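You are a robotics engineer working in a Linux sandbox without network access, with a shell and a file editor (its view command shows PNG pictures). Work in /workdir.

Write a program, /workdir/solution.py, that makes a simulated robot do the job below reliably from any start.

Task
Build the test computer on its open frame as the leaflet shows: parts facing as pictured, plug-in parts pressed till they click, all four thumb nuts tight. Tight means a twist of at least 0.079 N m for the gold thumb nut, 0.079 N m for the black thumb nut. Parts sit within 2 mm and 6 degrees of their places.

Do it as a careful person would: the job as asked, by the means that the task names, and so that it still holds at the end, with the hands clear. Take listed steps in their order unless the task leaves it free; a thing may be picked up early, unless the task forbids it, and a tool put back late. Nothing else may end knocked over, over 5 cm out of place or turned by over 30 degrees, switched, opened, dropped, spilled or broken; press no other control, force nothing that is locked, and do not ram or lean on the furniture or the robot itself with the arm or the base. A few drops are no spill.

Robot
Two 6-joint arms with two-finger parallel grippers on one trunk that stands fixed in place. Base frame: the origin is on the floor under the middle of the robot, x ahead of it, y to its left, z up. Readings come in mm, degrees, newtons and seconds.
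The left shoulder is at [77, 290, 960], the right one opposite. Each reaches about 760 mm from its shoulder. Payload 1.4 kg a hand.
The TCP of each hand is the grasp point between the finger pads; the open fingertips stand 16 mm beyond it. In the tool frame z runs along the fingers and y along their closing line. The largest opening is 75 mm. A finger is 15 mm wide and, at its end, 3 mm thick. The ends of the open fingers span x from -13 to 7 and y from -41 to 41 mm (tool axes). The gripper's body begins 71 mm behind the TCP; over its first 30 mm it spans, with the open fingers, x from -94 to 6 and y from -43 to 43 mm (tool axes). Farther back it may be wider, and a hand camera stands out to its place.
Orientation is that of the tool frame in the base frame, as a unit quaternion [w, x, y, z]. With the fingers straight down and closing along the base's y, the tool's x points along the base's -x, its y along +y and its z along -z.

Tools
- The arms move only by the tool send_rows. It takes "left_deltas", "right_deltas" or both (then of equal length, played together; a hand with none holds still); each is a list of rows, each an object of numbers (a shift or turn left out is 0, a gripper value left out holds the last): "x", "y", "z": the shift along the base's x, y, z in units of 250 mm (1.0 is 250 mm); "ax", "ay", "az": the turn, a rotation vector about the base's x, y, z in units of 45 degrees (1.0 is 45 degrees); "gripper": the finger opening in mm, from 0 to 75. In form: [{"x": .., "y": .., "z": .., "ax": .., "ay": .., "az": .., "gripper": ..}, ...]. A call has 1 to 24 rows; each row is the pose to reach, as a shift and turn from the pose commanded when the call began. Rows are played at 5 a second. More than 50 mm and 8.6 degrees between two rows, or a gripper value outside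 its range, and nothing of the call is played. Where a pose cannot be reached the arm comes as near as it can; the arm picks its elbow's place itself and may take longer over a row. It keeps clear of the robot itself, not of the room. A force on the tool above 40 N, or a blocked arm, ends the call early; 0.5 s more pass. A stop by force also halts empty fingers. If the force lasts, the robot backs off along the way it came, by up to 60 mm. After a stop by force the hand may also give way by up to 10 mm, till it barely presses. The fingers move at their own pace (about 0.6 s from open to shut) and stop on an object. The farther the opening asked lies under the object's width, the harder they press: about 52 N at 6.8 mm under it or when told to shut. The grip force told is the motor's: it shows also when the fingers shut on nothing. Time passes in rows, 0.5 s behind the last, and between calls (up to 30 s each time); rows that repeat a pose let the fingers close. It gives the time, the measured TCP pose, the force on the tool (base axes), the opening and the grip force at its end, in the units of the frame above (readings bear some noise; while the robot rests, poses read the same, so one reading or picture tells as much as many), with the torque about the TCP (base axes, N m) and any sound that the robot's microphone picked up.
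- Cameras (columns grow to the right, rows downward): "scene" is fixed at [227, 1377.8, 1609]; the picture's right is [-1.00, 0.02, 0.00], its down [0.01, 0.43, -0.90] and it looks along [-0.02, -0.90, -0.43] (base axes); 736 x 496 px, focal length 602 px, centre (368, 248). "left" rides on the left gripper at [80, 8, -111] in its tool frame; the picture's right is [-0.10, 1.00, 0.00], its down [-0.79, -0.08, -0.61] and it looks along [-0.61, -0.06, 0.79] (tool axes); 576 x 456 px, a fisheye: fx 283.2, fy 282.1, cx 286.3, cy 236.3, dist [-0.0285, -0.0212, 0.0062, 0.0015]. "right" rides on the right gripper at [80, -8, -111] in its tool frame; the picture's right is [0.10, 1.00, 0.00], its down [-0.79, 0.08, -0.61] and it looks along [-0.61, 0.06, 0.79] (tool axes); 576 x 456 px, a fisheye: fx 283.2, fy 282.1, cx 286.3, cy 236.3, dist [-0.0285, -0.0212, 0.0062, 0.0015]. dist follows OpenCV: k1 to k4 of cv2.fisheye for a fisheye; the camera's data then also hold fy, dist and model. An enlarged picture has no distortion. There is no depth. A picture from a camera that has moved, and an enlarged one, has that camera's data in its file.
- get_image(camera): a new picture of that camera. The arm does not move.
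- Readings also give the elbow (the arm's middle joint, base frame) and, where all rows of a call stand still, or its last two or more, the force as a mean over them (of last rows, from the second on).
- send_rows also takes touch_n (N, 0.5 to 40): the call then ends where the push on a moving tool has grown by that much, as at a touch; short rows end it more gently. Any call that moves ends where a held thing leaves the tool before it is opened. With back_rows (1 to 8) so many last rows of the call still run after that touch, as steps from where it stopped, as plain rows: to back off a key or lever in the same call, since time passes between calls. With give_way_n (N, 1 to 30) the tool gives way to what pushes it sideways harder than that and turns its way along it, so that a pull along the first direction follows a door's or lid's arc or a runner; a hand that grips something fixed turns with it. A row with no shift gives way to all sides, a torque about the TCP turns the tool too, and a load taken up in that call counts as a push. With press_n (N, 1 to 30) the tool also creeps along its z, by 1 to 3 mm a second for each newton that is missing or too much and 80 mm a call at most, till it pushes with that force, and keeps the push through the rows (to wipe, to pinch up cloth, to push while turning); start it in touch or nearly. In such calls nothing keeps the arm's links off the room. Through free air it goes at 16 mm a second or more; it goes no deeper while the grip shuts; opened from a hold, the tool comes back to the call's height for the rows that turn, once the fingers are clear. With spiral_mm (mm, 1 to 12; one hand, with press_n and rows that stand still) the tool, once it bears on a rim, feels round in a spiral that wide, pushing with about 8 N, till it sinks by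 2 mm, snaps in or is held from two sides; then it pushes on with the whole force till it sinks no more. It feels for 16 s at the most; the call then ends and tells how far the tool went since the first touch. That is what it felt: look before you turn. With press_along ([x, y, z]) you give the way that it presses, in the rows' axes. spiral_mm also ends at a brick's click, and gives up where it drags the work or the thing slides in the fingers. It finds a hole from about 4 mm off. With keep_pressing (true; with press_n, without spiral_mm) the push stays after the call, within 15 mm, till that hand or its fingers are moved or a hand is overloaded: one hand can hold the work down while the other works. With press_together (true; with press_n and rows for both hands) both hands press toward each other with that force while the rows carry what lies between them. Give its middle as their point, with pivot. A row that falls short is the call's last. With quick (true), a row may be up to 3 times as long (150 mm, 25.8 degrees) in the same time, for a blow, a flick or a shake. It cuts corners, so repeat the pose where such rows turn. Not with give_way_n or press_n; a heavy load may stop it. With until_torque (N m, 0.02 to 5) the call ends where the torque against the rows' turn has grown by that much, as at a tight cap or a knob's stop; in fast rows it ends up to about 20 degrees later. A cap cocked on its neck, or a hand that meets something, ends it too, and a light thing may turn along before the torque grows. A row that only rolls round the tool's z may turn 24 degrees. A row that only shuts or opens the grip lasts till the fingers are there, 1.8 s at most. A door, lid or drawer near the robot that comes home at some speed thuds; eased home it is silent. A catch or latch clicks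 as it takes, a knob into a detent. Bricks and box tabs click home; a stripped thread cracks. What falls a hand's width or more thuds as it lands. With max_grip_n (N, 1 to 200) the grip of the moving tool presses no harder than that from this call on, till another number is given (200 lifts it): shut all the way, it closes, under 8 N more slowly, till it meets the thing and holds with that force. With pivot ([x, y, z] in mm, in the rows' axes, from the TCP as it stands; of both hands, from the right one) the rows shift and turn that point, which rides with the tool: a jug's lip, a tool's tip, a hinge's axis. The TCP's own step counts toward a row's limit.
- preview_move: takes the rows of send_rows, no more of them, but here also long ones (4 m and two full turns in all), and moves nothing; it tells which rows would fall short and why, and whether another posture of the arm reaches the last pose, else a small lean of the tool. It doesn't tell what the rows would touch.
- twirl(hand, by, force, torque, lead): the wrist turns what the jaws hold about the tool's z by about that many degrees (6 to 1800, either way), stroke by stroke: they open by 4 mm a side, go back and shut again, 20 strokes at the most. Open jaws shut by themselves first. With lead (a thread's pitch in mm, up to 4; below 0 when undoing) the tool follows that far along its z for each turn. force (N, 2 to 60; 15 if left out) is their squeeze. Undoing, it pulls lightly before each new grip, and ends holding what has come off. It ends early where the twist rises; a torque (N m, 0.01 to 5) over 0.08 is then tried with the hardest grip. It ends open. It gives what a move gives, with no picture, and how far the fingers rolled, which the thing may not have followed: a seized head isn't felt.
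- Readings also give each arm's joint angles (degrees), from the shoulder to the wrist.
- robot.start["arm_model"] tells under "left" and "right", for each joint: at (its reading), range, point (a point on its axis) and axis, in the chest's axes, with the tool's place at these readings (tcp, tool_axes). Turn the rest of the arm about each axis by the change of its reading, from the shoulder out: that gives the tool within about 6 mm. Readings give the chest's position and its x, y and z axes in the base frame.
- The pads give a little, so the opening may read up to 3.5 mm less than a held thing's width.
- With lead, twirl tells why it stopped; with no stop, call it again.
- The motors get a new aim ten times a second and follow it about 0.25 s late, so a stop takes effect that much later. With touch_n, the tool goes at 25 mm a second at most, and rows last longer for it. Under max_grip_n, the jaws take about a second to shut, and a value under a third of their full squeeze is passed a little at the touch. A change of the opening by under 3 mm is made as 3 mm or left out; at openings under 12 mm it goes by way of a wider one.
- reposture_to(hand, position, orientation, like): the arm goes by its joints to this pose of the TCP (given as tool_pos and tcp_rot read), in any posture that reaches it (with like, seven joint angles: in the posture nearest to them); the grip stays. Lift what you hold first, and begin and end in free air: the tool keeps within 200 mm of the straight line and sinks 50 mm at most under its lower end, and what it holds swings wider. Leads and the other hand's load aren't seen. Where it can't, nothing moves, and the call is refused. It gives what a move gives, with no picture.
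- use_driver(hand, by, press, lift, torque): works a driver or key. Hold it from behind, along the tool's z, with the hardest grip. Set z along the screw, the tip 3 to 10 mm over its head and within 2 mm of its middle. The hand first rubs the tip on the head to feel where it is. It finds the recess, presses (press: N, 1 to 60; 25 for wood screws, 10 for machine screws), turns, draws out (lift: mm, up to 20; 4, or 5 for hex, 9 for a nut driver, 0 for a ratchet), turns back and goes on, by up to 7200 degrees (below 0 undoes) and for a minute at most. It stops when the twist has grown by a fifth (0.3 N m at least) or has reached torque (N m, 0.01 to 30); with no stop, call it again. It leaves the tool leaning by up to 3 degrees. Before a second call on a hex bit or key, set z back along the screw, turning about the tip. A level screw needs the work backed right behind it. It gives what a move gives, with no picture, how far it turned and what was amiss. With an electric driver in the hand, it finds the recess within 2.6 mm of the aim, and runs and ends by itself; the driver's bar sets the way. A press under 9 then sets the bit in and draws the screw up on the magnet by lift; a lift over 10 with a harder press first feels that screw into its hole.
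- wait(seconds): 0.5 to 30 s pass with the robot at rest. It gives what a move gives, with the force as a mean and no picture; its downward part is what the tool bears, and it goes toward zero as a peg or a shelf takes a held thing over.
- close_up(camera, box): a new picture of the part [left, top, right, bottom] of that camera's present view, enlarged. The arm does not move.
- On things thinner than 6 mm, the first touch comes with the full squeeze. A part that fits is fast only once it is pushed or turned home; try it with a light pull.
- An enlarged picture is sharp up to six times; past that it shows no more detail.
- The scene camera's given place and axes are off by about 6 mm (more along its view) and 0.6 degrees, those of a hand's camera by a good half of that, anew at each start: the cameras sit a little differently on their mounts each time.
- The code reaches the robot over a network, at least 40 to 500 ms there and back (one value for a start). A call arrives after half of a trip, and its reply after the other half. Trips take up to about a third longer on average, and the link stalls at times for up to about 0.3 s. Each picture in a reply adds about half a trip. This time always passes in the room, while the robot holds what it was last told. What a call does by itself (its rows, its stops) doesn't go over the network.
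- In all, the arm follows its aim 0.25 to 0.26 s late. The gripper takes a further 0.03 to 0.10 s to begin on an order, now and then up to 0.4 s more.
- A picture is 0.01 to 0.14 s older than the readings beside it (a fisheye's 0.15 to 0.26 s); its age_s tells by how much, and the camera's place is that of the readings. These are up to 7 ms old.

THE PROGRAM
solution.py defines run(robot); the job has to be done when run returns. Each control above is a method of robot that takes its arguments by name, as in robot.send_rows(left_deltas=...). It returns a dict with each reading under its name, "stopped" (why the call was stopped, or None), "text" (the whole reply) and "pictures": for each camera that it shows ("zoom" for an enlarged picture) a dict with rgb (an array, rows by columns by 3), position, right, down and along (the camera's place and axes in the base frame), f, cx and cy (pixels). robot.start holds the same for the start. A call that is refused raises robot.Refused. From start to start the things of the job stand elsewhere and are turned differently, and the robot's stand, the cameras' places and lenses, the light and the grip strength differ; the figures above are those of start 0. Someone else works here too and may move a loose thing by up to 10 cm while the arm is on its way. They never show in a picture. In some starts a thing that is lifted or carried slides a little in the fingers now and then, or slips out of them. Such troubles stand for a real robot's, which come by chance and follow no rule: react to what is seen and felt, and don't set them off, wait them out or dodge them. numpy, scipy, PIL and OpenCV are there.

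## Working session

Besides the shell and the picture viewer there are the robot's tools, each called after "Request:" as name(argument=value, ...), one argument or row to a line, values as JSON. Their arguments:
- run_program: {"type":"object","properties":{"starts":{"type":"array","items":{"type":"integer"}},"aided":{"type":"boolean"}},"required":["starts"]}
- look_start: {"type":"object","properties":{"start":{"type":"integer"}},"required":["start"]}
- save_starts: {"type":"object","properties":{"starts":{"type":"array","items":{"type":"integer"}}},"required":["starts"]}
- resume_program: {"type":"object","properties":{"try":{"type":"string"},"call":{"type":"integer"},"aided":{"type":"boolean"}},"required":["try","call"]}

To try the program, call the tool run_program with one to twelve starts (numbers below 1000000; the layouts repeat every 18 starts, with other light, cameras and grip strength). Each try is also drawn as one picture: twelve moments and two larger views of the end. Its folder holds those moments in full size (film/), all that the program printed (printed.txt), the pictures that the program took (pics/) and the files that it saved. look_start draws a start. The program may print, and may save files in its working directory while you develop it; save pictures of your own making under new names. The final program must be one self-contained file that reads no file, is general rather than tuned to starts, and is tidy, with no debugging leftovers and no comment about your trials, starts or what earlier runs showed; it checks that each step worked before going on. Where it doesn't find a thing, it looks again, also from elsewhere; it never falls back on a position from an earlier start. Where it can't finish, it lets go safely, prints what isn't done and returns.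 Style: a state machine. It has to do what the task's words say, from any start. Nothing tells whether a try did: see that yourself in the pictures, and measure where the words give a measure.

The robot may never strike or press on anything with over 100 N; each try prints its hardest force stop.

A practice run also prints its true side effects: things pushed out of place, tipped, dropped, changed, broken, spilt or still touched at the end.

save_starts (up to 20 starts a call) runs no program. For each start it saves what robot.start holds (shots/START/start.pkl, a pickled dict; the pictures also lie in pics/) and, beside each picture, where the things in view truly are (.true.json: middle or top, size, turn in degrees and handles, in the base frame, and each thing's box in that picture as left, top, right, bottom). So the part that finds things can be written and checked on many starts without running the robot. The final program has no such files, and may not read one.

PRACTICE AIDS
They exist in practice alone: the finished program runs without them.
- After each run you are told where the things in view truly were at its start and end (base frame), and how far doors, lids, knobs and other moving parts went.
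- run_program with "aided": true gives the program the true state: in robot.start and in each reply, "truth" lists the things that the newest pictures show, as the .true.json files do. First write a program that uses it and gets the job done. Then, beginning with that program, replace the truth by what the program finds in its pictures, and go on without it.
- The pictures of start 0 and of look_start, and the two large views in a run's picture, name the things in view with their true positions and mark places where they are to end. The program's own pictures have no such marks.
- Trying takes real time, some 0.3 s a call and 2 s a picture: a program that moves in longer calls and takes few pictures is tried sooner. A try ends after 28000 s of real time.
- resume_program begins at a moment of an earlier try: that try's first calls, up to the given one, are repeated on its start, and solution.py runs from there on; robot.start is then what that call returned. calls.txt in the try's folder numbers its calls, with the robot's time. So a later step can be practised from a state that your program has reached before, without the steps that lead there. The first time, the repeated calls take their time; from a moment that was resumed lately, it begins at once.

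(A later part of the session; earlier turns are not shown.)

View /tmp/a.png

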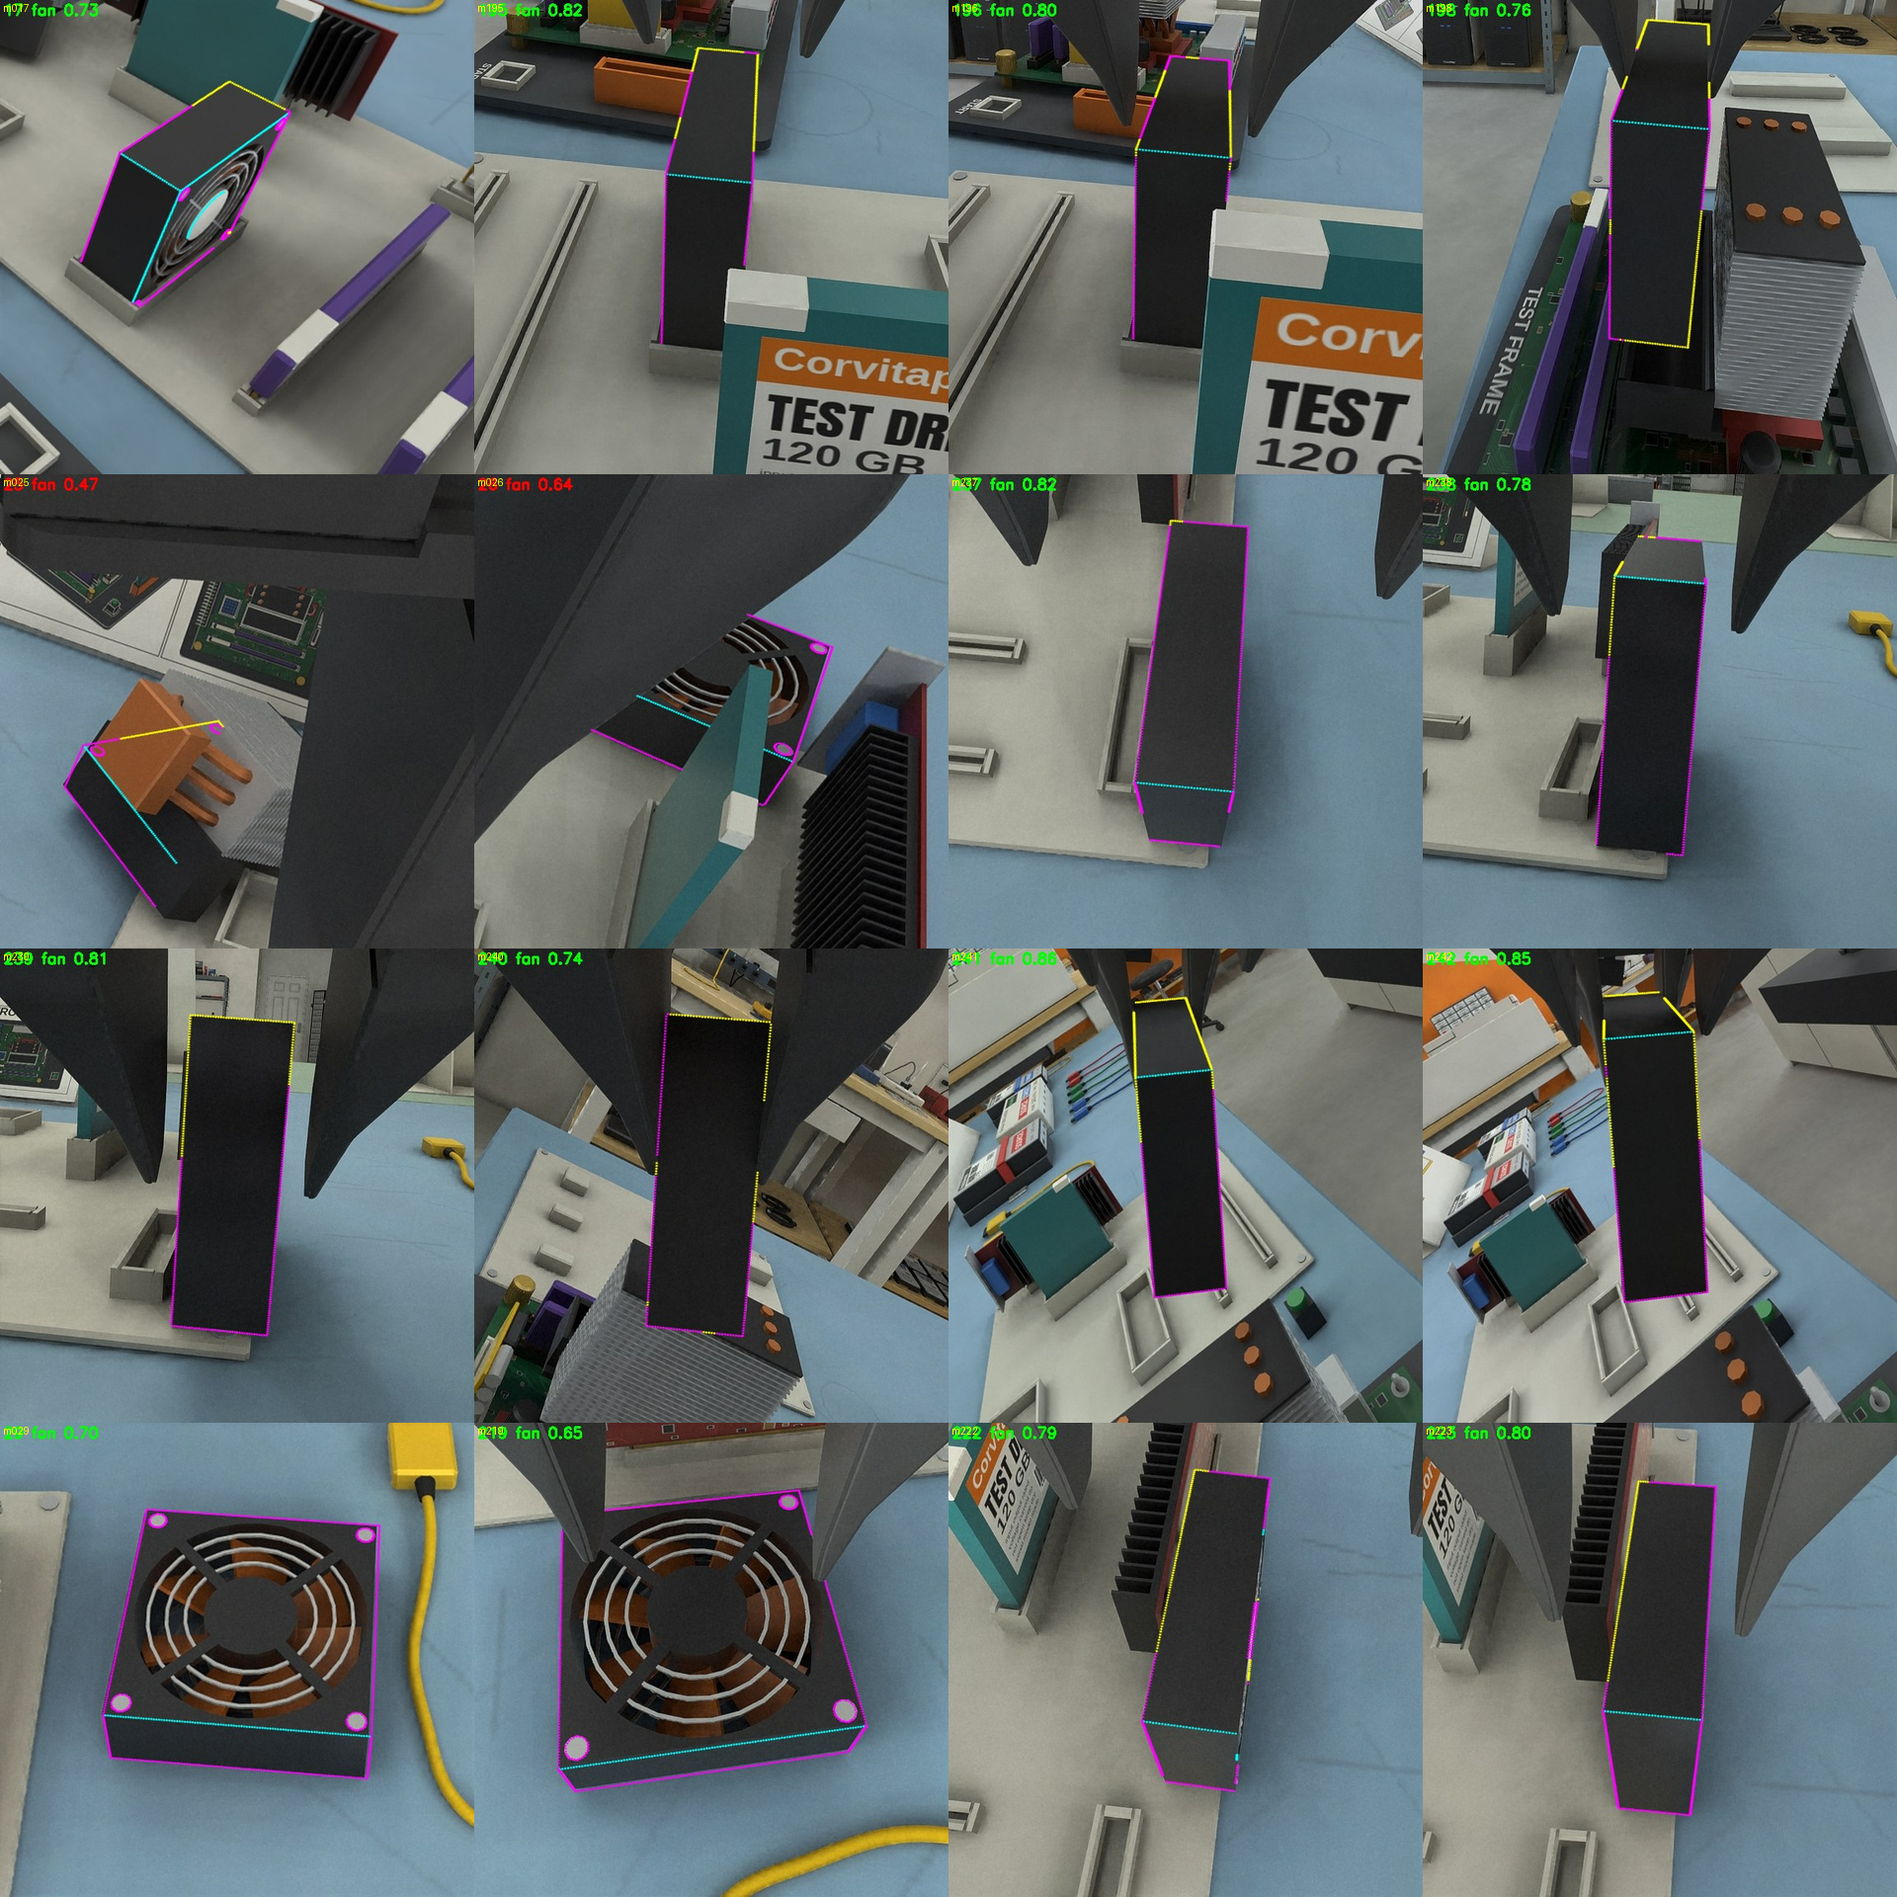

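```bash
cd /workdir && cat src/g_sight.py
```

```text
# --------------------------------------------------------------------- scene

def in_holder(name, height=5.0, axes=None):
    return pose(np.add(RACK_AT, (*HOLDERS[name][:2], height)), axes)


STORED = [("mainboard", pose((0, 0, 21.6)), (1.5, 1.5, 0.3, 0.3, 0.3, 1.0)),
          ("processor", pose((-150, 60, 16)), (4, 4, 0.3, 0.5, 0.5, 7)),
          ("contact frame", pose((-150, -35, 16)), (8, 5, 1.5, 1, 8, 3)),
          ("memory", in_holder("near memory", 4, ry(3.4)), (0.5, 0.5, 0.5, 0.4, 3, 0.4)),
          ("memory", in_holder("far memory", 4, ry(-3.4)), (0.5, 0.5, 0.5, 0.4, 3, 0.4)),
          ("power module", in_holder("power", 4), (0.5, 0.5, 0.5, 2, 0.5, 0.7)),
          ("drive", in_holder("drive", 4), (0.5, 1.0, 0.5, 2, 0.5, 0.7)),
          ("card", in_holder("card", 4), (0.5, 1.0, 0.5, 3, 0.5, 0.5)),
          ("cooler", in_holder("cooler", 4), (1, 1, 0.5, 1, 1, 1)),
          ("fan", in_holder("fan", 44), (1, 1, 0.5, 1, 2, 1))]
LANDMARKS = (("mainboard",), ("memory", "power module", "drive", "card"))
LOOSE = ["frame", "heat sink", "gold nut", "gold nut", "button", "black nut", "black nut"]
STILL, STANDING = np.zeros((6, 6)), variances((0.1, 0.1, 0.02, 0.02, 0.02, 0.05))
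SETTLED, NUDGED = variances((0.8, 0.8, 0.1, 0.2, 0.2, 1.5)), variances((6.0, 6.0, 0.2, 0.1, 0.1, 4.0))
SLIDING, SLIPPED = variances((0.15, 0.05, 0.15, 0.08, 0.3, 0.08)), variances((5.0, 0.7, 5.0, 2.0, 14.0, 2.0))
UNSURE, TOPPLED = variances((1.5, 0.1, 1.5, 0.3, 1.5, 0.3)), variances((3.0, 3.0, 3.0, 6.0, 6.0, 5.0))
LYING, TILTED = np.array([1.0, 1.0, 0.3, 0.5, 0.5, 1.0]), np.array([1.0, 1.0, 4.0, 8.0, 8.0, 1.0])


def across_sight(view, point):
    return np.linalg.svd((point - view.eye[:3, 3])[None])[2][1:]


def along_to(origin, ray, height):
    """Where a ray comes to a height."""
    return origin + ray * (height - origin[2]) / ray[2]


def settled(kind, frame, floor):
    """The resting pose into which a thing falls from a pose close to it."""
    best = None
    for rest, k in itertools.product(kind.rests, range(kind.repeats)):
        rest = rest @ pose(axes=rz(360 * k / kind.repeats))
        swing = frame[:3, :3] @ rest[:3, :3].T
        if best is None or swing[2, 2] > best[0]:
            best = swing[2, 2], pose(axes=rz(heading(swing))) @ rest
    lowest = kind.shape.corners[apply(frame, kind.shape.corners)[:, 2].argmin()]
    return shifted(best[1], np.r_[(apply(frame, lowest) - apply(best[1], lowest))[:2], floor])


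class Scene:
    """The bench and all that is on it, kept up to date from the hands' pictures."""

    def __init__(self, robot):
        self.belief = Belief()
        self.arms = [Arm(robot, side, self.belief) for side in ("left", "right")]
        common = np.zeros((6, len(self.belief.covariance)))
        for arm in self.arms:
            common[:, arm.calibration.slot][:, Calibration.STAND] = lever(pose((500, 0, BENCH_TOP)), arm.chain.base).T
        self.belief.covariance += common.T @ variances((40, 40, 8, 0.7, 0.7, 2.5)) @ common
        self.kinds = catalogue()
        self.mat = mat_model()
        self.bench = Thing("bench", Kind(joined([(self.mat, pose()), *trays()]), MAT, 0.0), self.belief)
        stocks = [[(self.kinds[name].shape, stored) for name, stored, _ in STORED if name in names] for names in LANDMARKS]
        self.landmarks = [Thing("tray", Kind(joined([tray, *stock]), TRAY, 0.0), self.belief) for tray, stock in zip(trays(), stocks)]
        self.fingers = Thing("fingers", Kind(hand_shape(75.0), FINGER, 0.0), self.belief)
        self.things = [Thing(name, self.kinds[name], self.belief) for name in [entry[0] for entry in STORED] + LOOSE]
        self.computer = self.named("frame")[0]

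    def named(self, name):
        return [thing for thing in self.things if thing.name == name]

    def placed(self):
        return [thing for thing in self.things if thing.local is not None]

    def homes(self, thing):
        return [self.bench.pose @ stored for name, stored, _ in STORED if name == thing.name]

    def grounded(self, thing):
        """A thing's pose, raised out of the mat or tray if it has been measured a little too low."""
        floor = min(self.bare.heights(thing.middle), BENCH_TOP + 4.0)
        return raised(thing.pose, max(floor - apply(thing.pose, thing.shape.corners)[:, 2].min(), 0.0))

    def is_loose(self, thing):
        """Whether a thing is out of the places in the trays."""
        return not any(gap(home, thing.pose)[0] < 25 and lean(thing.pose) < 25 for home in self.homes(thing))

    def distrust(self, point):
        """Has the things near a mishap measured anew when they next come into view."""
        for thing in self.placed():
            if thing.hand is None and thing is not self.computer and norm((thing.middle - point)[:2]) < thing.shape.radius + 70:
                self.belief.loosen(thing, SETTLED)
                thing.seen = False

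    def bare(self):
        shoulders = Shape([box((100, 166), (-495, 495), (840, 895), None)])
        return Relief([(self.bench.shape, self.bench.pose), (shoulders, pose())])

    def relief(self, *without, extra=()):
        things = [(thing.shape, thing.pose) for thing in self.placed() if thing.hand is None and thing not in without]
        return Relief([*things, *extra], self.bare)

    def scenery(self, *without):
        """Shapes and poses of all that a camera may see."""
        hands = [(hand_shape(round(arm.opening, 1)), arm.tool) for arm in self.arms if self.fingers not in without]
        if any(thing in self.landmarks for thing in without):
            return [(self.mat, self.bench.pose), *hands]
        return [(thing.shape, thing.pose) for thing in [self.bench, *self.placed()]
                if thing.local is not None and thing not in without] + hands

    # ---- measuring

    def match(self, arm, view, thing, change=STILL):
        """Fits a thing to a picture, as widely as the doubt about it and a change since the last look ask."""
        view.eye = arm.eye
        middle, radius = thing.middle, min(thing.shape.radius, 150.0)
        own = thing.rows(middle)[:, thing.slot]
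        rows = thing.rows(middle) - arm.calibration.eye_rows(arm.posture, middle)
        sight = middle - view.eye[:3, 3]
        noise = variances([0.08] * 3 + [math.degrees(0.08 / radius)] * 3) + own @ change @ own.T
        noise[:3, :3] += np.outer(sight, sight) * (0.14 / radius + 1.0 / radius ** 2) ** 2
        match = Match([view], thing.shape, thing.pose, self.belief.doubt(rows) + noise, self.scenery(thing)).solve()
        match.rows, match.change, match.colours = rows, change, match.colouring()
        match.quality = math.sqrt(match.support * match.colours) * (match.count >= 8)
        match.good = match.quality >= np.interp(min(match.doubt, 0.6 * match.moved + 0.5), (1.0, 4.0), (0.3, 0.42)) and match.surprise < 7.0
        return match

    def adopt(self, thing, match):
        self.belief.loosen(thing, match.change)
        self.belief.learn(match.rows, match.prior, match.twist, match.covariance)

    def measure(self, arm, view, thing, change=STILL, upset=None, least=0.0):
        """Measures a thing that may have moved a little or, if that fits clearly better, a good deal."""
        match = self.match(arm, view, thing, change)
        if upset is not None and (match.quality < 0.62 or match.surprise > 4.0):
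            wide = self.match(arm, view, thing, upset)
            match = wide if wide.good and (wide.quality > match.quality + 0.06 or not match.good) else match
        good = match.good and match.quality >= least
        trace("measure", thing.name + "*" * (match.change is upset), match, good, view, self)
        if good and not (thing.hand is arm and thing.seen and match.moved < 0.1):
            self.adopt(thing, match)
            view.eye, thing.seen = arm.eye, True
        return good

    def exposure(self, view, thing, frame=None):
        """The share of a thing that is in a picture and not hidden."""
        points = apply(thing.pose if frame is None else frame, thing.shape.edges.mean(1)[::len(thing.shape.edges) // 60 + 1])
        reach = np.linalg.norm(points - view.eye[:3, 3], axis=1)
        depth = cast(self.scenery(thing), view.eye[:3, 3], unit(points - view.eye[:3, 3]))[0]
        return np.mean(view.shows(view.project(points)) & (depth > reach - 5))

    def zoom(self, arm, points, margin=10.0):
        """An enlarged picture of some points and their surroundings."""
        lens = arm.lens
        lens.eye = arm.eye
        pixels = lens.project(np.asarray(points))
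        low, high = pixels.min(0), pixels.max(0)
        least = max(48.0 * (lens.rays((low + high) / 2) @ lens.eye[:3, 2]) ** 2, 16.0)
        half = min(max((high - low).max() / 2 + margin / lens.grain(np.mean(points, axis=0)), least), 200.0)
        middle = np.clip((low + high) / 2, half + 1, lens.size - half - 1)
        return self.picture(arm, [*(middle - half), *(middle + half)])

    def picture(self, arm, box=None):
        """A new picture, with its exposure and tint set by what is known to be in it."""
        view = arm.picture(box)
        if arm.oriented:
            pixels = np.stack(np.meshgrid(*(np.linspace(4, size - 5, 24) for size in view.size)), -1).reshape(-1, 2)
            _, colour, normal, _ = cast(self.scenery(), view.eye[:3, 3], view.rays(pixels))
            expected, seen = shaded(colour, normal), sample(view.blurred(1.5), pixels)
            good = ~np.isnan(expected[:, 0]) & (likeness(seen, expected) > 0.25) & view.shows(pixels)
            if good.sum() > 40:
                view.rgb, view.blurs = view.rgb * np.float32(np.median((expected[good] + 5) / (seen[good] + 5), axis=0)), {}
        return view

    def look_at(self, arm, thing, change=STILL, upset=None, least=0.0):
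        """Measures a thing in an enlarged picture."""
        doubt = self.belief.doubt(thing.rows(thing.middle) - arm.calibration.eye_rows(arm.posture, thing.middle)) + change
        margin = (8.0 if upset is None else 14.0) + min(1.5 * math.sqrt(np.trace(doubt[:3, :3])), 30.0)
        return self.measure(arm, self.zoom(arm, apply(thing.pose, thing.shape.corners), margin), thing, change, upset, least)

    # ---- getting to know the cameras and the bench

    def calibrate(self, arm):
        """Learns from the fingers how the camera sits, and from the mat how it tints."""
        view = arm.picture()
        pixels = np.stack(np.meshgrid(*(np.arange(0, size, 4) for size in view.size)), -1).reshape(-1, 2)
        colours = sample(view.rgb, pixels[view.rays(pixels)[:, 2] < -0.5])
        mat = colours[likeness(colours, np.array(MAT, float)) > 0.5]
        if len(mat) > 200:
            arm.gain = arm.gain * MAT / np.median(mat, axis=0)
        self.fingers.shape = hand_shape(round(arm.opening, 1))
        self.fingers.put(pose(), STILL, arm)
        tips = [(x, y * (arm.opening / 2 + 10), z) for x, z in ((7, TIP), (-30, -20)) for y in (-1, 1)]
        return self.measure(arm, self.zoom(arm, apply(arm.tool, tips)), self.fingers)

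    def orient(self, arm):
        """Finds the trays in an arm's first pictures, with the help of the parts stored on them."""
        view, board = arm.picture(), self.kinds["mainboard"]
        if self.bench.local is None:
            arm.oriented = any(self.try_bench(arm, view, pixel) for pixel in self.spots(view, board, board.marks[0], None))
            for thing, (_, stored, spread) in zip(self.things, STORED if arm.oriented else ()):
                thing.put(self.bench.pose @ stored, variances(spread))
            return
        for tray in sorted(self.landmarks, key=lambda tray: view.grain(tray.middle)):
            view.eye = arm.eye
            if self.exposure(view, tray) > 0.75 and view.grain(tray.middle) < 1.7:
                arm.oriented |= self.look_at(arm, tray, least=0.55)

    def try_bench(self, arm, view, pixel):
        """Takes a green patch for the mainboard on its tray, and sees whether that fits."""
        stored, before = STORED[0][1], self.belief.covariance.copy()
        point = view.on_level(pixel, BENCH_TOP + stored[2, 3])
        for thing in (self.bench, *self.landmarks):
            thing.put(pose(point - stored[:3, 3]), STILL)
        self.belief.tie(across_sight(view, point) @ arm.calibration.eye_rows(arm.posture, point)[:3], np.eye(2) * 20.0 ** 2)
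        if not self.look_at(arm, self.landmarks[0], least=0.58):
            self.bench.local, self.belief.covariance = None, before
            return False
        offset = arm.calibration.values[:3] * (1, 1, 0)
        for thing in (self.bench, *self.landmarks):
            thing.local = shifted(thing.local, -offset)
        for each in self.arms:
            each.calibration.values[:3] -= offset
        return True

    # ---- finding things

    def ground(self, view):
        """For a grid of pixels: the colours expected, and where nothing new can be made out."""
        grid = np.stack(np.meshgrid(*(np.arange(0, size, 2) for size in view.size)), -1)
        x, y, _ = np.moveaxis(apply(inverse(self.bench.pose), view.on_level(grid, BENCH_TOP + 20)), -1, 0)
        inside = (x > BENCH_X[0] - 60) & (x < 330) & (y > BENCH_Y[0] - 50) & (y < BENCH_Y[1] + 30) & view.shows(grid)
        expected = np.full((*inside.shape, 3), np.nan)
        _, colour, normal, _ = cast(self.scenery(), view.eye[:3, 3], view.rays(grid[inside]))
        expected[inside] = shaded(colour, normal)
        return expected

    def spots(self, view, kind, mark, expected):
        """Pixels where a patch of a telling colour shows that nothing known accounts for, the likeliest first."""
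        seen = view.blurred(0.7)[::2, ::2]
        like = likeness(seen, mark.colour)
        if expected is not None and kind.shape.radius < 20:
            like = np.maximum(like, likeness(seen, 0.75 * mark.colour + 0.25 * expected))
        mask = like > 0.4
        if expected is not None:
            known = np.isnan(expected[..., 0]) | (likeness(np.nan_to_num(expected), mark.colour) > 0.4)
            mask &= (like > likeness(seen, expected)) & ~known
        size = 1 + 2 * (kind.shape.radius > 40)
        mask = cv2.morphologyEx(mask.astype(np.uint8), cv2.MORPH_OPEN, np.ones((2, 2) if size == 1 else (size, size)))
        mask = cv2.morphologyEx(mask, cv2.MORPH_CLOSE, np.ones((size, size)))
        _, _, stats, centres = cv2.connectedComponentsWithStats(mask)
        found = []
        for cells, pixel in zip(stats[1:, cv2.CC_STAT_AREA], 2 * centres[1:]):
            area = cells * (2 * view.grain(view.on_level(pixel, BENCH_TOP + 10))) ** 2
            if 0.1 * mark.patch < area < min(6 * kind.shape.radius ** 2, 12 * mark.patch) and view.rays(pixel)[2] < -0.25:
                found.append((abs(math.log(area / mark.patch)), pixel))
        return [pixel for _, pixel in sorted(found, key=lambda entry: entry[0])]

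    def clues(self, view, thing, expected):
        """Marks and pixels worth a closer look. A thing that was lost may show any of its colours, not far from where it was."""
        kind = thing.kind
        if thing.last is None:
            return [(kind.marks[0], pixel) for pixel in self.spots(view, kind, kind.marks[0], expected)[:4]]
        found = [(gap(pose(view.on_level(pixel, BENCH_TOP + 10)), thing.last)[0] + 25 * rank, mark, pixel)
                 for mark in kind.marks for rank, pixel in enumerate(self.spots(view, kind, mark, expected))]
        return [(mark, pixel) for far, mark, pixel in sorted(found, key=lambda entry: entry[0])[:5] if far < 400 or kind.shape.radius < 20]

    def support(self, point):
        """Height of what lies under a point."""
        fixed = [(thing.shape, thing.pose) for thing in (self.bench, self.computer) if thing.local is not None]
        offsets = np.array([(0, 0, 0), (4, 0, 0), (-4, 0, 0), (0, 4, 0), (0, -4, 0)])
        drops = [cast(fixed, np.r_[point[:2], BENCH_TOP + 300] + offset, -UP[None])[0][0] for offset in offsets]
        return BENCH_TOP + 300 - min(np.median(drops), 300.0)

    def resting(self, kind, mark, origin, ray):
        """Poses on level ground that put a coloured patch on a ray, each with the rank of the side that it rests on."""
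        for rank, rest in enumerate(kind.rests):
            height = apply(rest, mark.at)[2]
            floor = self.support(along_to(origin, ray, BENCH_TOP + height))
            for yaw in range(0, 360 // kind.repeats if abs(rest[2, 2]) > 0.99 else 360, 30):
                frame = pose(axes=rz(yaw)) @ rest
                yield shifted(frame, along_to(origin, ray, floor + height) - apply(frame, mark.at)), rank

    def guesses(self, view, thing, mark, ray):
        """Rated poses on level ground that put a coloured patch near a ray: the best ones, and the best on each side."""
        kind, others, random, rated = thing.kind, self.scenery(thing), np.random.default_rng(0), []
        for frame, rank in self.resting(kind, mark, view.eye[:3, 3], ray):
            jitter = random.normal(size=(48, 6)) * (*[0.1 * kind.shape.radius + 0.5] * 2, 0, 0, 0, 8)
            frames = twisted(frame, apply(frame, kind.shape.middle), jitter * (np.arange(48) > 0)[:, None])
            scores = Pattern(view, kind.shape, frame, others).rate(frames)
            rated.append((scores.max(), frames[scores.argmax()], rank))
        rated.sort(key=lambda entry: -entry[0] * (1.0 if entry[2] == 0 else 0.96))
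        ranks = [rank for *_, rank in rated]
        rated = [entry[:2] for k, entry in enumerate(rated) if k < 3 or ranks[:k].count(ranks[k]) < 1 + (len(kind.rests) < 4)]
        return sorted(rated, key=lambda entry: -entry[0])[:8]

    def evidence(self, view, thing, point):
        return Evidence(view, thing.shape, self.scenery(thing), point)

    def tumbled(self, view, thing, mark, ray):
        """Rated poses of a fallen thing near a ray, which may lean on whatever is there."""
        kind, origin, ground, random = thing.kind, view.eye[:3, 3], self.relief(thing), np.random.default_rng(0)
        point = origin + ray * min(cast(self.scenery(thing), origin, ray[None])[0][0] - 8.0, 900.0)
        evidence, radius = self.evidence(view, thing, point), kind.shape.radius
        probes = kind.shape.middle + radius * np.array([UP, -UP] + [(1, 0, 0)] * (kind.repeats == 1))

        def bettered(frames, count, spread, keep):
            jitter = random.normal(size=(count, len(frames), 6)) * spread * np.repeat((0.12 * radius, 9.0), 3)
            jitter[0], jitter[:count // 3, :, 3:5] = 0.0, 0.0
            tries = twisted(frames, placed(frames, kind.shape.middle[None])[:, 0], jitter)
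            tries = ground.lowered(kind, tries.reshape(-1, 4, 4), ray)
            gains = evidence.rate(tries)[0]
            best = gains.reshape(count, -1).argmax(0) * len(frames) + np.arange(len(frames))
            best = best[spaced(placed(tries[best], probes).reshape(len(best), -1), np.argsort(-gains[best]), 0.6 * radius, keep)]
            return tries[best], gains[best]

        axes = [rz(yaw) @ rest[:3, :3] for rest in kind.rests for yaw in range(0, 360, 15)] * 3
        axes = np.concatenate([axes, Rotation.random(1200, random_state=0).as_matrix()])
        frames = np.array([pose(point - each @ mark.at, each) for each in axes])
        for stage in ((3, 1.2, 50), (30, 1.0, 24), (40, 0.7, 12), (50, 0.4, 12)):
            frames, gains = bettered(frames, *stage)
        flips = [turned_about(pose(), kind.shape.middle, flip) for flip in Rotation.create_group("O").as_matrix()]
        frames = np.concatenate([frames, frames[0] @ np.array(flips)])
        for stage in ((24, 0.4, 10), (50, 0.2, 4)):
            frames, gains = bettered(frames, *stage)
        return [(gain, frame) for gain, frame in zip(gains, frames) if gain >= gains[0] - 0.3 * abs(gains[0])]

    def try_pose(self, arm, view, thing, frame, spread):
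        """Fits a thing from a guess that was read off this picture. Gives the fit and the belief that goes with it."""
        before = self.belief.covariance.copy()
        thing.put(frame, variances(spread * (80, 80, 1, 1, 1, 10)))
        rows = thing.rows(thing.middle) - arm.calibration.eye_rows(arm.posture, thing.middle)
        self.belief.tie(across_sight(view, thing.middle) @ rows[:3], np.eye(2) * (0.06 * thing.shape.radius + 0.6) ** 2)
        match = self.match(arm, view, thing)
        match.belief, self.belief.covariance, thing.local = self.belief.covariance, before, None
        return match

    def identify(self, arm, view, thing, mark, pixel):
        """Looks whether a coloured patch is the thing, and how it lies. One that was lost may lean on something."""
        ray, fallen = view.rays(pixel), thing.last is not None and thing is not self.computer
        guess, least = (self.tumbled, (0.15, 0.25)) if fallen else (self.guesses, (0.25, 0.35))
        guesses = guess(view, thing, mark, ray)
        trace("guess", thing.name, guesses[0][0], apply(guesses[0][1], thing.shape.middle))
        if guesses[0][0] < least[0]:
            return False
        if thing.shape.radius < 90 * view.grain(guesses[0][1][:3, 3]):
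            view = self.zoom(arm, apply(guesses[0][1], thing.shape.corners), 0.5 * thing.shape.radius)
            guesses = guess(view, thing, mark, ray)
            trace("guess", thing.name, guesses[0][0], apply(guesses[0][1], thing.shape.middle))
            if guesses[0][0] < least[1]:
                return False
        if fallen and guesses[0][0] > 0.7:
            guesses += self.guesses(view, thing, mark, ray)
        return self.recognise(arm, view, thing, [frame for _, frame in guesses], 30 < thing.shape.radius < 120)

    def recognise(self, arm, view, thing, frames, tilted, rival=0.0):
        """Takes the thing to be where it best fits a picture from some guesses, if it fits well."""
        spreads = [TILTED if tilted or gap(frame, settled(thing.kind, frame, 0.0))[1] > 3 else LYING for frame in frames]
        matches = [self.try_pose(arm, view, thing, frame, spread) for frame, spread in zip(frames, spreads)]
        best = max(matches, key=lambda match: match.quality + np.interp(lean(match.frame), (20, 40, 140, 160), (0.03, 0, 0, -0.05)))
        least = 0.56 if thing.shape.radius < 20 else 0.52
        if thing.last is not None:
            gain, area = np.ravel(self.evidence(view, thing, apply(best.frame, thing.shape.middle)).rate(best.frame[None]))
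            least += np.interp(gain / (area + 0.05), (0.0, 0.2, 0.5, 1.2), (0.2, 0.06, 0.0, -0.05))
            trace("   cand", [(round(m.quality, 2), round(lean(m.frame))) for m in matches], gain / (area + 0.05), area, least)
        good = best.quality >= max(least, rival) and self.exposure(view, thing, best.frame) > 0.65
        trace("identify", thing.name, best, good, view, self)
        if good:
            self.belief.covariance, thing.local, thing.hand, thing.seen = best.belief, best.guess, None, True
            self.adopt(thing, best)
            view.eye = arm.eye
            self.turn_about(view, thing)
        return good

    def turn_about(self, view, thing):
        """Takes a nut to be the other way round if its foot shows no hole, or its top shows one. Gives whether it does."""
        frame, top, toward = thing.pose, thing.shape.high[2], unit(view.eye[:3, 3] - thing.middle)
        end, circle = top * (frame[:3, 2] @ toward > 0), np.array([rz(angle)[0] for angle in range(0, 360, 20)])

        def brightness(points):
            return sample(view.blurred(1.0), view.project(apply(frame, points + end * UP))).sum(-1)

        if not thing.kind.bored or abs(frame[:3, 2] @ toward) < 0.4 or view.grain(thing.middle) > 0.6:
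            return False
        contrast = min(brightness(0.8 * circle + off).mean() for off in 1.0 * circle) / np.percentile(brightness(4.0 * circle), 35)
        trace("hole", thing.name, end, contrast, frame[:3, 2] @ toward)
        if contrast > 0.5 if end else contrast < 0.8:
            return False
        thing.local = thing.local @ pose(top * UP, rx(180))
        return True

    def reconsider(self, arm, thing):
        """Takes a small thing to lie on another side if that fits a picture clearly better. Gives whether it does."""
        view, mark, frame = self.zoom(arm, apply(thing.pose, thing.shape.corners)), thing.kind.marks[0], thing.local
        quality = self.match(arm, view, thing).quality
        if quality > 0.45 and self.turn_about(view, thing):
            return True
        guesses = self.guesses(view, thing, mark, unit(apply(frame, mark.at) - view.eye[:3, 3])) if quality < 0.62 else []
        frames = [guess for _, guess in guesses if 37 < lean(inverse(frame) @ guess) <= (143 if thing.kind.bored else 180)]
        if frames and self.recognise(arm, view, thing, frames, False, quality + 0.07):
            return True
        thing.local = frame
        return False

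    def look_back(self, arm, thing):
        """Looks closely for a lost thing: as it last stood, back in its holder, and anywhere near."""
        view = self.zoom(arm, [(*thing.last[:2, 3], BENCH_TOP + 15)], thing.shape.radius + 50.0)
        frames = [home for home in self.homes(thing) if all(gap(home, other.pose)[0] > 10 for other in self.placed())]
        points = apply(thing.last, thing.kind.skin)
        fall = max((points[:, 2] - self.relief().heights(points)).min(), 0.0)
        frames = [frame for frame in frames + [raised(thing.last, -fall)] * int(fall < 25) if self.exposure(view, thing, frame) > 0.65]
        if not (frames and self.recognise(arm, view, thing, frames, True)):
            self.find_missing(arm, view)

    def plainly_shown(self, view, thing):
        return view.grain(thing.middle) < 0.25 + 0.1 * min(thing.shape.radius, 14.0) and self.exposure(view, thing) > 0.7

    def looks_right(self, view, thing):
        """Whether the colours in a wide picture are much as the thing should make them."""
        jitter = np.random.default_rng(0).normal(size=(60, 6)) * (2.5, 2.5, 0.5, 0, 0, 1)
        pattern = Pattern(view, thing.shape, thing.pose, self.scenery(thing))
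        return pattern.rate(twisted(thing.pose, thing.middle, jitter)).max() > 0.42

    def scan(self, arm):
        """Takes a wide picture, checks what is known against it and looks in it for what is missing."""
        view = self.picture(arm)
        for thing in sorted(self.things, key=lambda thing: -thing.shape.radius):
            if thing.local is not None and thing.hand is None and self.plainly_shown(view, thing):
                if not (thing.seen and self.looks_right(view, thing)):
                    if not self.look_at(arm, thing, SETTLED if thing.seen else STILL, NUDGED if thing.seen else None, 0.38):
                        thing.forget()
                    view.eye = arm.eye
        self.find_missing(arm, view)

    def find_missing(self, arm, view):
        expected = None
        for thing in sorted(self.things, key=lambda thing: -thing.shape.radius):
            if thing.local is None:
                expected = self.ground(view) if expected is None else expected
                if any(self.identify(arm, view, thing, *clue) for clue in self.clues(view, thing, expected)):
                    expected, view.eye = None, arm.eye
```

```bash
cd /workdir && cat src/j_job.py; cat dev/ck.py dev/replay.py | head -60
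```

```text
# ------------------------------------------------------------------- the job

class Job:
    """The build as a state machine. Each state is a method that gives the name of the next one."""

    PATIENCE, PRESSES = 12, 6

    def __init__(self, robot):
        self.robot, self.scene = robot, Scene(robot)
        self.skills = Skills(self.scene)
        self.planner, self.arms = self.skills.planner, self.scene.arms
        self.steps = seats(self.scene.computer)
        self.goal = self.thing = self.move = self.hand = self.berth = self.failed = None
        self.pulls, self.lookouts, self.coaxings, self.start_afresh = 8, -1, 0, False
        self.state, self.troubles, self.searches, self.shunned, self.set_aside = "survey", 0, 0, [], []

    def advance(self):
        try:
            self.state = getattr(self, self.state)()
        except (Trouble, self.robot.Refused) as trouble:
            print(f"Trouble in '{self.state}': {trouble}")
            self.troubles, self.failed = self.troubles + 1, self.state
            self.state = "recover" if self.troubles < self.PATIENCE else "finish"

    def survey(self):
        for arm in self.arms:
            self.skills.park(arm)
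        for arm, outlook in itertools.product(self.arms, OUTLOOKS):
            self.skills.look_from(arm, outlook, first=True)
        return "choose"

    def choose(self):
        """Takes up the next step of the leaflet, once the frame stands within easy reach."""
        if not self.steps:
            return "finish"
        self.goal = self.steps[0]
        if self.scene.computer.local is None or (self.searches < 3 and self.strays()):
            return "search"
        if self.lookouts < 2 * len(NOOKS) - 1 and len(self.scene.placed()) < len(self.scene.things):
            return "search"
        if any(arm.load and (self.start_afresh or not self.pulls and arm.load.name != self.goal.name) for arm in self.arms):
            self.goal = Aside(None)
            return self.decide([])
        self.start_afresh = False
        if self.pulls:
            return "arrange"
        things = [thing for thing in self.scene.named(self.goal.name) if thing.local is not None]
        for thing in things:
            if thing.hand is None and gap(thing.pose, self.skills.place(self.goal))[0] < 9 + self.goal.rim * self.goal.plugged:
                self.thing = thing
                if self.goal.screwed or self.goal.fast:
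                    return "accept" if self.goal.fast else "tighten"
                self.goal.align(thing)
                across, heights = self.skills.miss(thing, self.goal)
                if self.goal.plugged and self.goal.holds(norm(across), *heights) and self.goal.presses < self.PRESSES:
                    return "press"
        return self.decide(things) if things else "search"

    def strays(self):
        """The things that have gone missing since they were seen."""
        return [thing for thing in self.scene.things if thing.local is None and thing.last is not None]

    def decide(self, things):
        """Plans for the one of some things that is easiest to bring to the goal."""
        held = [arm.load for arm in self.arms if arm.load is not None]
        moves = [(self.planner.plan(thing, self.goal, self.shunned), thing) for thing in held or things]
        self.move, self.thing = min(moves, key=lambda entry: entry[0].cost if entry[0] else np.inf)
        trace("choose", self.thing.name, *((self.move.action, self.move.arm.side, self.move.cost, self.move.opening, (self.move.place @ self.move.grasp)[:3, 2], self.move.place[:3, 3]) if self.move else ()))
        return self.move.action if self.move else "shed" if held else "coax"

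    def arrange(self):
        """Clears the way for the frame and plans the next pull at it."""
        computer = self.scene.computer
        self.berth = self.planner.berth() if self.berth is None else self.berth
        lane = self.planner.lane(self.berth, 22.0)
        things = [thing for thing in self.scene.placed() if thing is not computer and self.scene.is_loose(thing)
                  and lane.distance(apply(thing.pose, thing.shape.corners)).min() <= (-22.0 if thing.shape.radius > 40 else 0.0)]
        if self.planner.remoteness(computer.pose, self.berth) > (25.0 if self.berth[0, 3] < 460 else 12.0) or any(arm.load for arm in self.arms):
            if things and self.troubles < 3 or any(arm.load for arm in self.arms):
                self.goal = Aside(Relief([(lane, pose()), *self.planner.reserved()]))
                return self.decide(things)
            self.move = self.planner.pull(self.berth)
            trace("pull", gap(computer.pose, self.berth), *((self.move.arm.side, self.move.shift, self.move.grasp[:3, 3]) if self.move else ()))
            if self.move is not None:
                self.pulls -= 1
                return "draw"
        self.pulls = 0
        return "choose"

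    def draw(self):
        self.skills.draw(self.move)
        return "choose"

    def search(self):
        """Looks round for what is missing: first where a thing was last, then from another place each time."""
        self.searches += 1
        if self.searches > 44:
            raise Trouble(f"no {self.goal.name} is to be seen")
        if self.strays() and self.searches % 12 in (1, 2):
            self.skills.look_over(self.strays()[0], (0, 50, -50)[self.searches % 3])
        else:
            self.lookouts += 1
            rounds, k = divmod(self.lookouts // 2, len(NOOKS + OUTLOOKS))
            (x, y, z), yaw, pitch = (NOOKS + OUTLOOKS)[k]
            self.skills.look_from(self.arms[self.lookouts % 2], ((x, y - 25 * (rounds % 3), z), yaw + 15 * (rounds % 3), pitch))
        return "choose"

    def coax(self):
        """Plans for a thing that no grasp fits."""
        self.coaxings += 1
        self.move = Coaxer(self.planner).plan(self.thing) if self.thing.hand is None and self.coaxings < 25 else None
        if self.move is None:
            return "make_room"
        trace("coax", self.thing.name, self.move.action, self.move.arm.side, self.move.cost, self.move.opening, self.move.shift, self.move.place[:3, 3])
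        return self.move.action

    def make_room(self):
        """Sets aside the nearest part that hems a thing in."""
        def apart(other):
            return other.shape.distance(apply(inverse(other.pose) @ self.thing.pose, self.thing.shape.corners)).min()

        others = [other for other in self.scene.placed() if other not in (self.thing, self.scene.computer, *self.set_aside)]
        for other in sorted(others, key=apart) if self.thing.hand is None else ():
            self.move = self.planner.plan(other, Aside(None), self.shunned) if apart(other) < 45 else None
            if self.move is not None:
                self.thing = other
                self.set_aside.append(other)
                return "pick"
        raise Trouble(f"the {self.thing.name} cannot be got hold of")

    def drag(self):
        self.skills.drag(self.move, self.thing)
        return "choose"

    def shove(self):
        self.skills.shove(self.move, self.thing)
        return "choose"

    def tip_up(self):
        self.skills.tip_up(self.move, self.thing)
        return "choose"

    def pick(self):
        self.skills.pick(self.move, self.thing)
        return "choose"

    def put_down(self):
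        self.skills.put_down(self.move)
        return "choose"

    def shed(self):
        self.skills.shed(next(arm for arm in self.arms if arm.load))
        return "choose"

    def hand_over(self):
        self.skills.hand_over(self.move, self.thing)
        return "choose"

    def deliver(self):
        if isinstance(self.goal, Aside):
            return "put_down"
        self.goal.local, self.hand = inverse(self.scene.computer.pose) @ self.move.place, self.move.arm
        if self.goal.screwed:
            self.skills.fasten(self.move, self.goal)
            return "tighten"
        self.goal.presses = 0
        self.skills.fit(self.move, self.goal)
        return "check"

    def tighten(self):
        self.hand = self.skills.tighten(self.thing, self.goal)
        return "check"

    def check(self):
        """A part is done when it is seen in its place and, if it is to, has clicked or got tight."""
        seat = self.goal
        across, low, high = self.skills.inspect(self.hand, self.thing, seat)
        if seat.plugged and not seat.fast and seat.holds(across, low, high) and seat.presses < self.PRESSES:
            weak = seat.forces and seat.hardest < max(seat.forces)
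            return "refit" if weak and low > 4.0 and not seat.presses else "press"
        if not seat.fast and (across > 2.0 or high > 2.0 or low + high > seat.rim):
            if across == np.inf:
                self.thing.forget()
            raise Trouble(f"the {self.thing.name} does not sit right")
        if seat.plugged and not seat.fast:
            print(f"Not sure: the {seat.name} is down in its socket, but no click was heard")
        return "accept"

    def accept(self):
        self.skills.join(self.thing, self.steps.pop(0))
        self.troubles, self.searches, self.coaxings, self.shunned, self.set_aside = 0, 0, 0, [], []
        return "choose"

    def refit(self):
        self.goal.presses += 1
        self.move = self.planner.plan(self.thing, self.goal)
        if self.move is not None:
            self.hand = self.move.arm
            self.skills.refit(self.move, self.thing, self.goal)
        return "check" if self.thing.local is not None else "choose"

    def press(self):
        try:
            self.hand = self.skills.press(self.thing, self.goal)
        finally:
            self.goal.presses += 1
        return "check"

    def recover(self):
        """Gets the hands clear and has the next try go another way."""
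        if self.move is not None and self.failed in ("pick", "hand_over", "draw"):
            self.shunned.append((self.move.arm, self.move.grasp))
        for arm in self.arms:
            self.skills.get_clear(arm)
        self.start_afresh = self.troubles % 2 == 0
        if any(arm.load and not self.scene.look_at(arm, arm.load, SLIDING, SLIPPED, 0.33 + 0.12 * self.start_afresh) for arm in self.arms):
            return "shed"
        lying = self.thing is not None and self.thing.local is not None and self.thing.hand is None
        return "review" if lying and self.failed in ("pick", "drag", "shove", "tip_up") else "choose"

    def review(self):
        """Looks what a mishap has done to a thing and its neighbours."""
        self.scene.distrust(self.thing.middle)
        self.skills.look_over(self.thing, (0, 40, -40)[self.troubles % 3])
        return "choose"

    def finish(self):
        """Leaves the hands empty and clear of everything."""
        for arm in sorted(self.arms, key=lambda arm: arm.load is None):
            with contextlib.suppress(Trouble, self.robot.Refused):
                if self.steps:
                    self.skills.get_clear(arm)
                if arm.load is not None:
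                    self.skills.lay_down(arm)
                self.skills.park(arm)
        for step in self.steps:
            print(f"Not done: the {step.name}")


def run(robot):
    job = Job(robot)
    while job.state is not None:
        job.advance()
# offline checkpoint loading: exec(open('dev/ck.py').read()); job=ck('037',171)
import glob,sys,pickle
exec(''.join(open(f).read() for f in sorted(glob.glob('/workdir/src/*.py'))))
exec(open('/workdir/dev/trace.py').read()); exec(open('/workdir/dev/harness.py').read()); TR['dir']='/tmp'
class _R: start={}; Refused=type('Refused',(Exception,),{})
def ck(run,call): return restore(_R(),run,call)[1]
exec(open('/workdir/dev/tools.py').read())
import json
def loadpic(run,name):
    d=json.load(open('/workdir/runs/%s/pics/%s.json'%(run,name))); d['rgb']=np.array(Image.open('/workdir/runs/%s/pics/%s.png'%(run,name)).convert('RGB')); return d
def pics(run): return sorted((os.path.basename(f)[:-5] for f in glob.glob('/workdir/runs/%s/pics/*.json'%run) if 'true' not in f),key=lambda n:int(n.split('_')[0]))
# offline pictures of a run: job,arm=at_pictures(run,ck_before,ck_after) ; arm.picture() gives recorded or resampled views
exec(open('/workdir/dev/ck.py').read())
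def call_pics(run):
    calls=[int(l.split()[0]) for l in open('/workdir/runs/%s/calls.txt'%run) if 'get_image' in l or 'close_up' in l]
    return dict(zip(calls,[n for n in pics(run) if not n.startswith('000')]))
def cks(run): return [(int(l.split()[2]),*l.split(' t=')[0].split(None,4)[3:]) for l in open('/workdir/runs/%s/printed.txt'%run) if l.startswith('== checkpoint')]
class Fake:
    def __init__(s,side,P): s.side=side; s.P=P
    def get_image(s,camera): return dict(pictures={camera:s.P[0]})
    def close_up(s,camera,box):
        w=View(s.P[0]); w.eye=pose(); l,t,r,b=box
        rays=w.rays(np.array([(l,t),(r,t),(l,b),(r,b),((l+r)/2,t),((l+r)/2,b),(l,(t+b)/2),(r,(t+b)/2)])); fl=rays[:,:2]/np.maximum(rays[:,2:],.2)
        lo,hi=fl.min(0),fl.max(0); f=576/(hi-lo).max(); c=288-f*(lo+hi)/2
        d={k:s.P[0][k] for k in('position','right','down','along')}; d.update(f=f,cx=c[0],cy=c[1],rgb=np.zeros((576,576,3),np.uint8))
        v=View(d); v.eye=pose(); R=v.rays(np.stack(np.meshgrid(np.arange(576),np.arange(576)),-1))
        for p in sorted(s.P,key=lambda p:p['f']):
            u=View(p); u.eye=pose(); px=u.project(R*500); ok=u.shows(px,0.)|(p is s.P[0]); d['rgb'][ok]=sample(p['rgb'],px)[ok]
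        return dict(pictures=dict(zoom=d))
def at_pictures(run,a,b):
    names=[n for c,n in call_pics(run).items() if a<c<=b]; side=[n.split('_')[1] for n in names if 'zoom' not in n][0]
    names=names[[k for k,n in enumerate(names) if 'zoom' not in n][0]:]
    job,old=ck(run,b),ck(run,a); arm=job.arms[side=='right']
    for t,o in zip(job.scene.things,old.scene.things):
        if o.local is None: t.local,t.hand,t.last=None,None,o.last
    arm.robot=Fake(side,[loadpic(run,n) for n in names]); return job,arm
```

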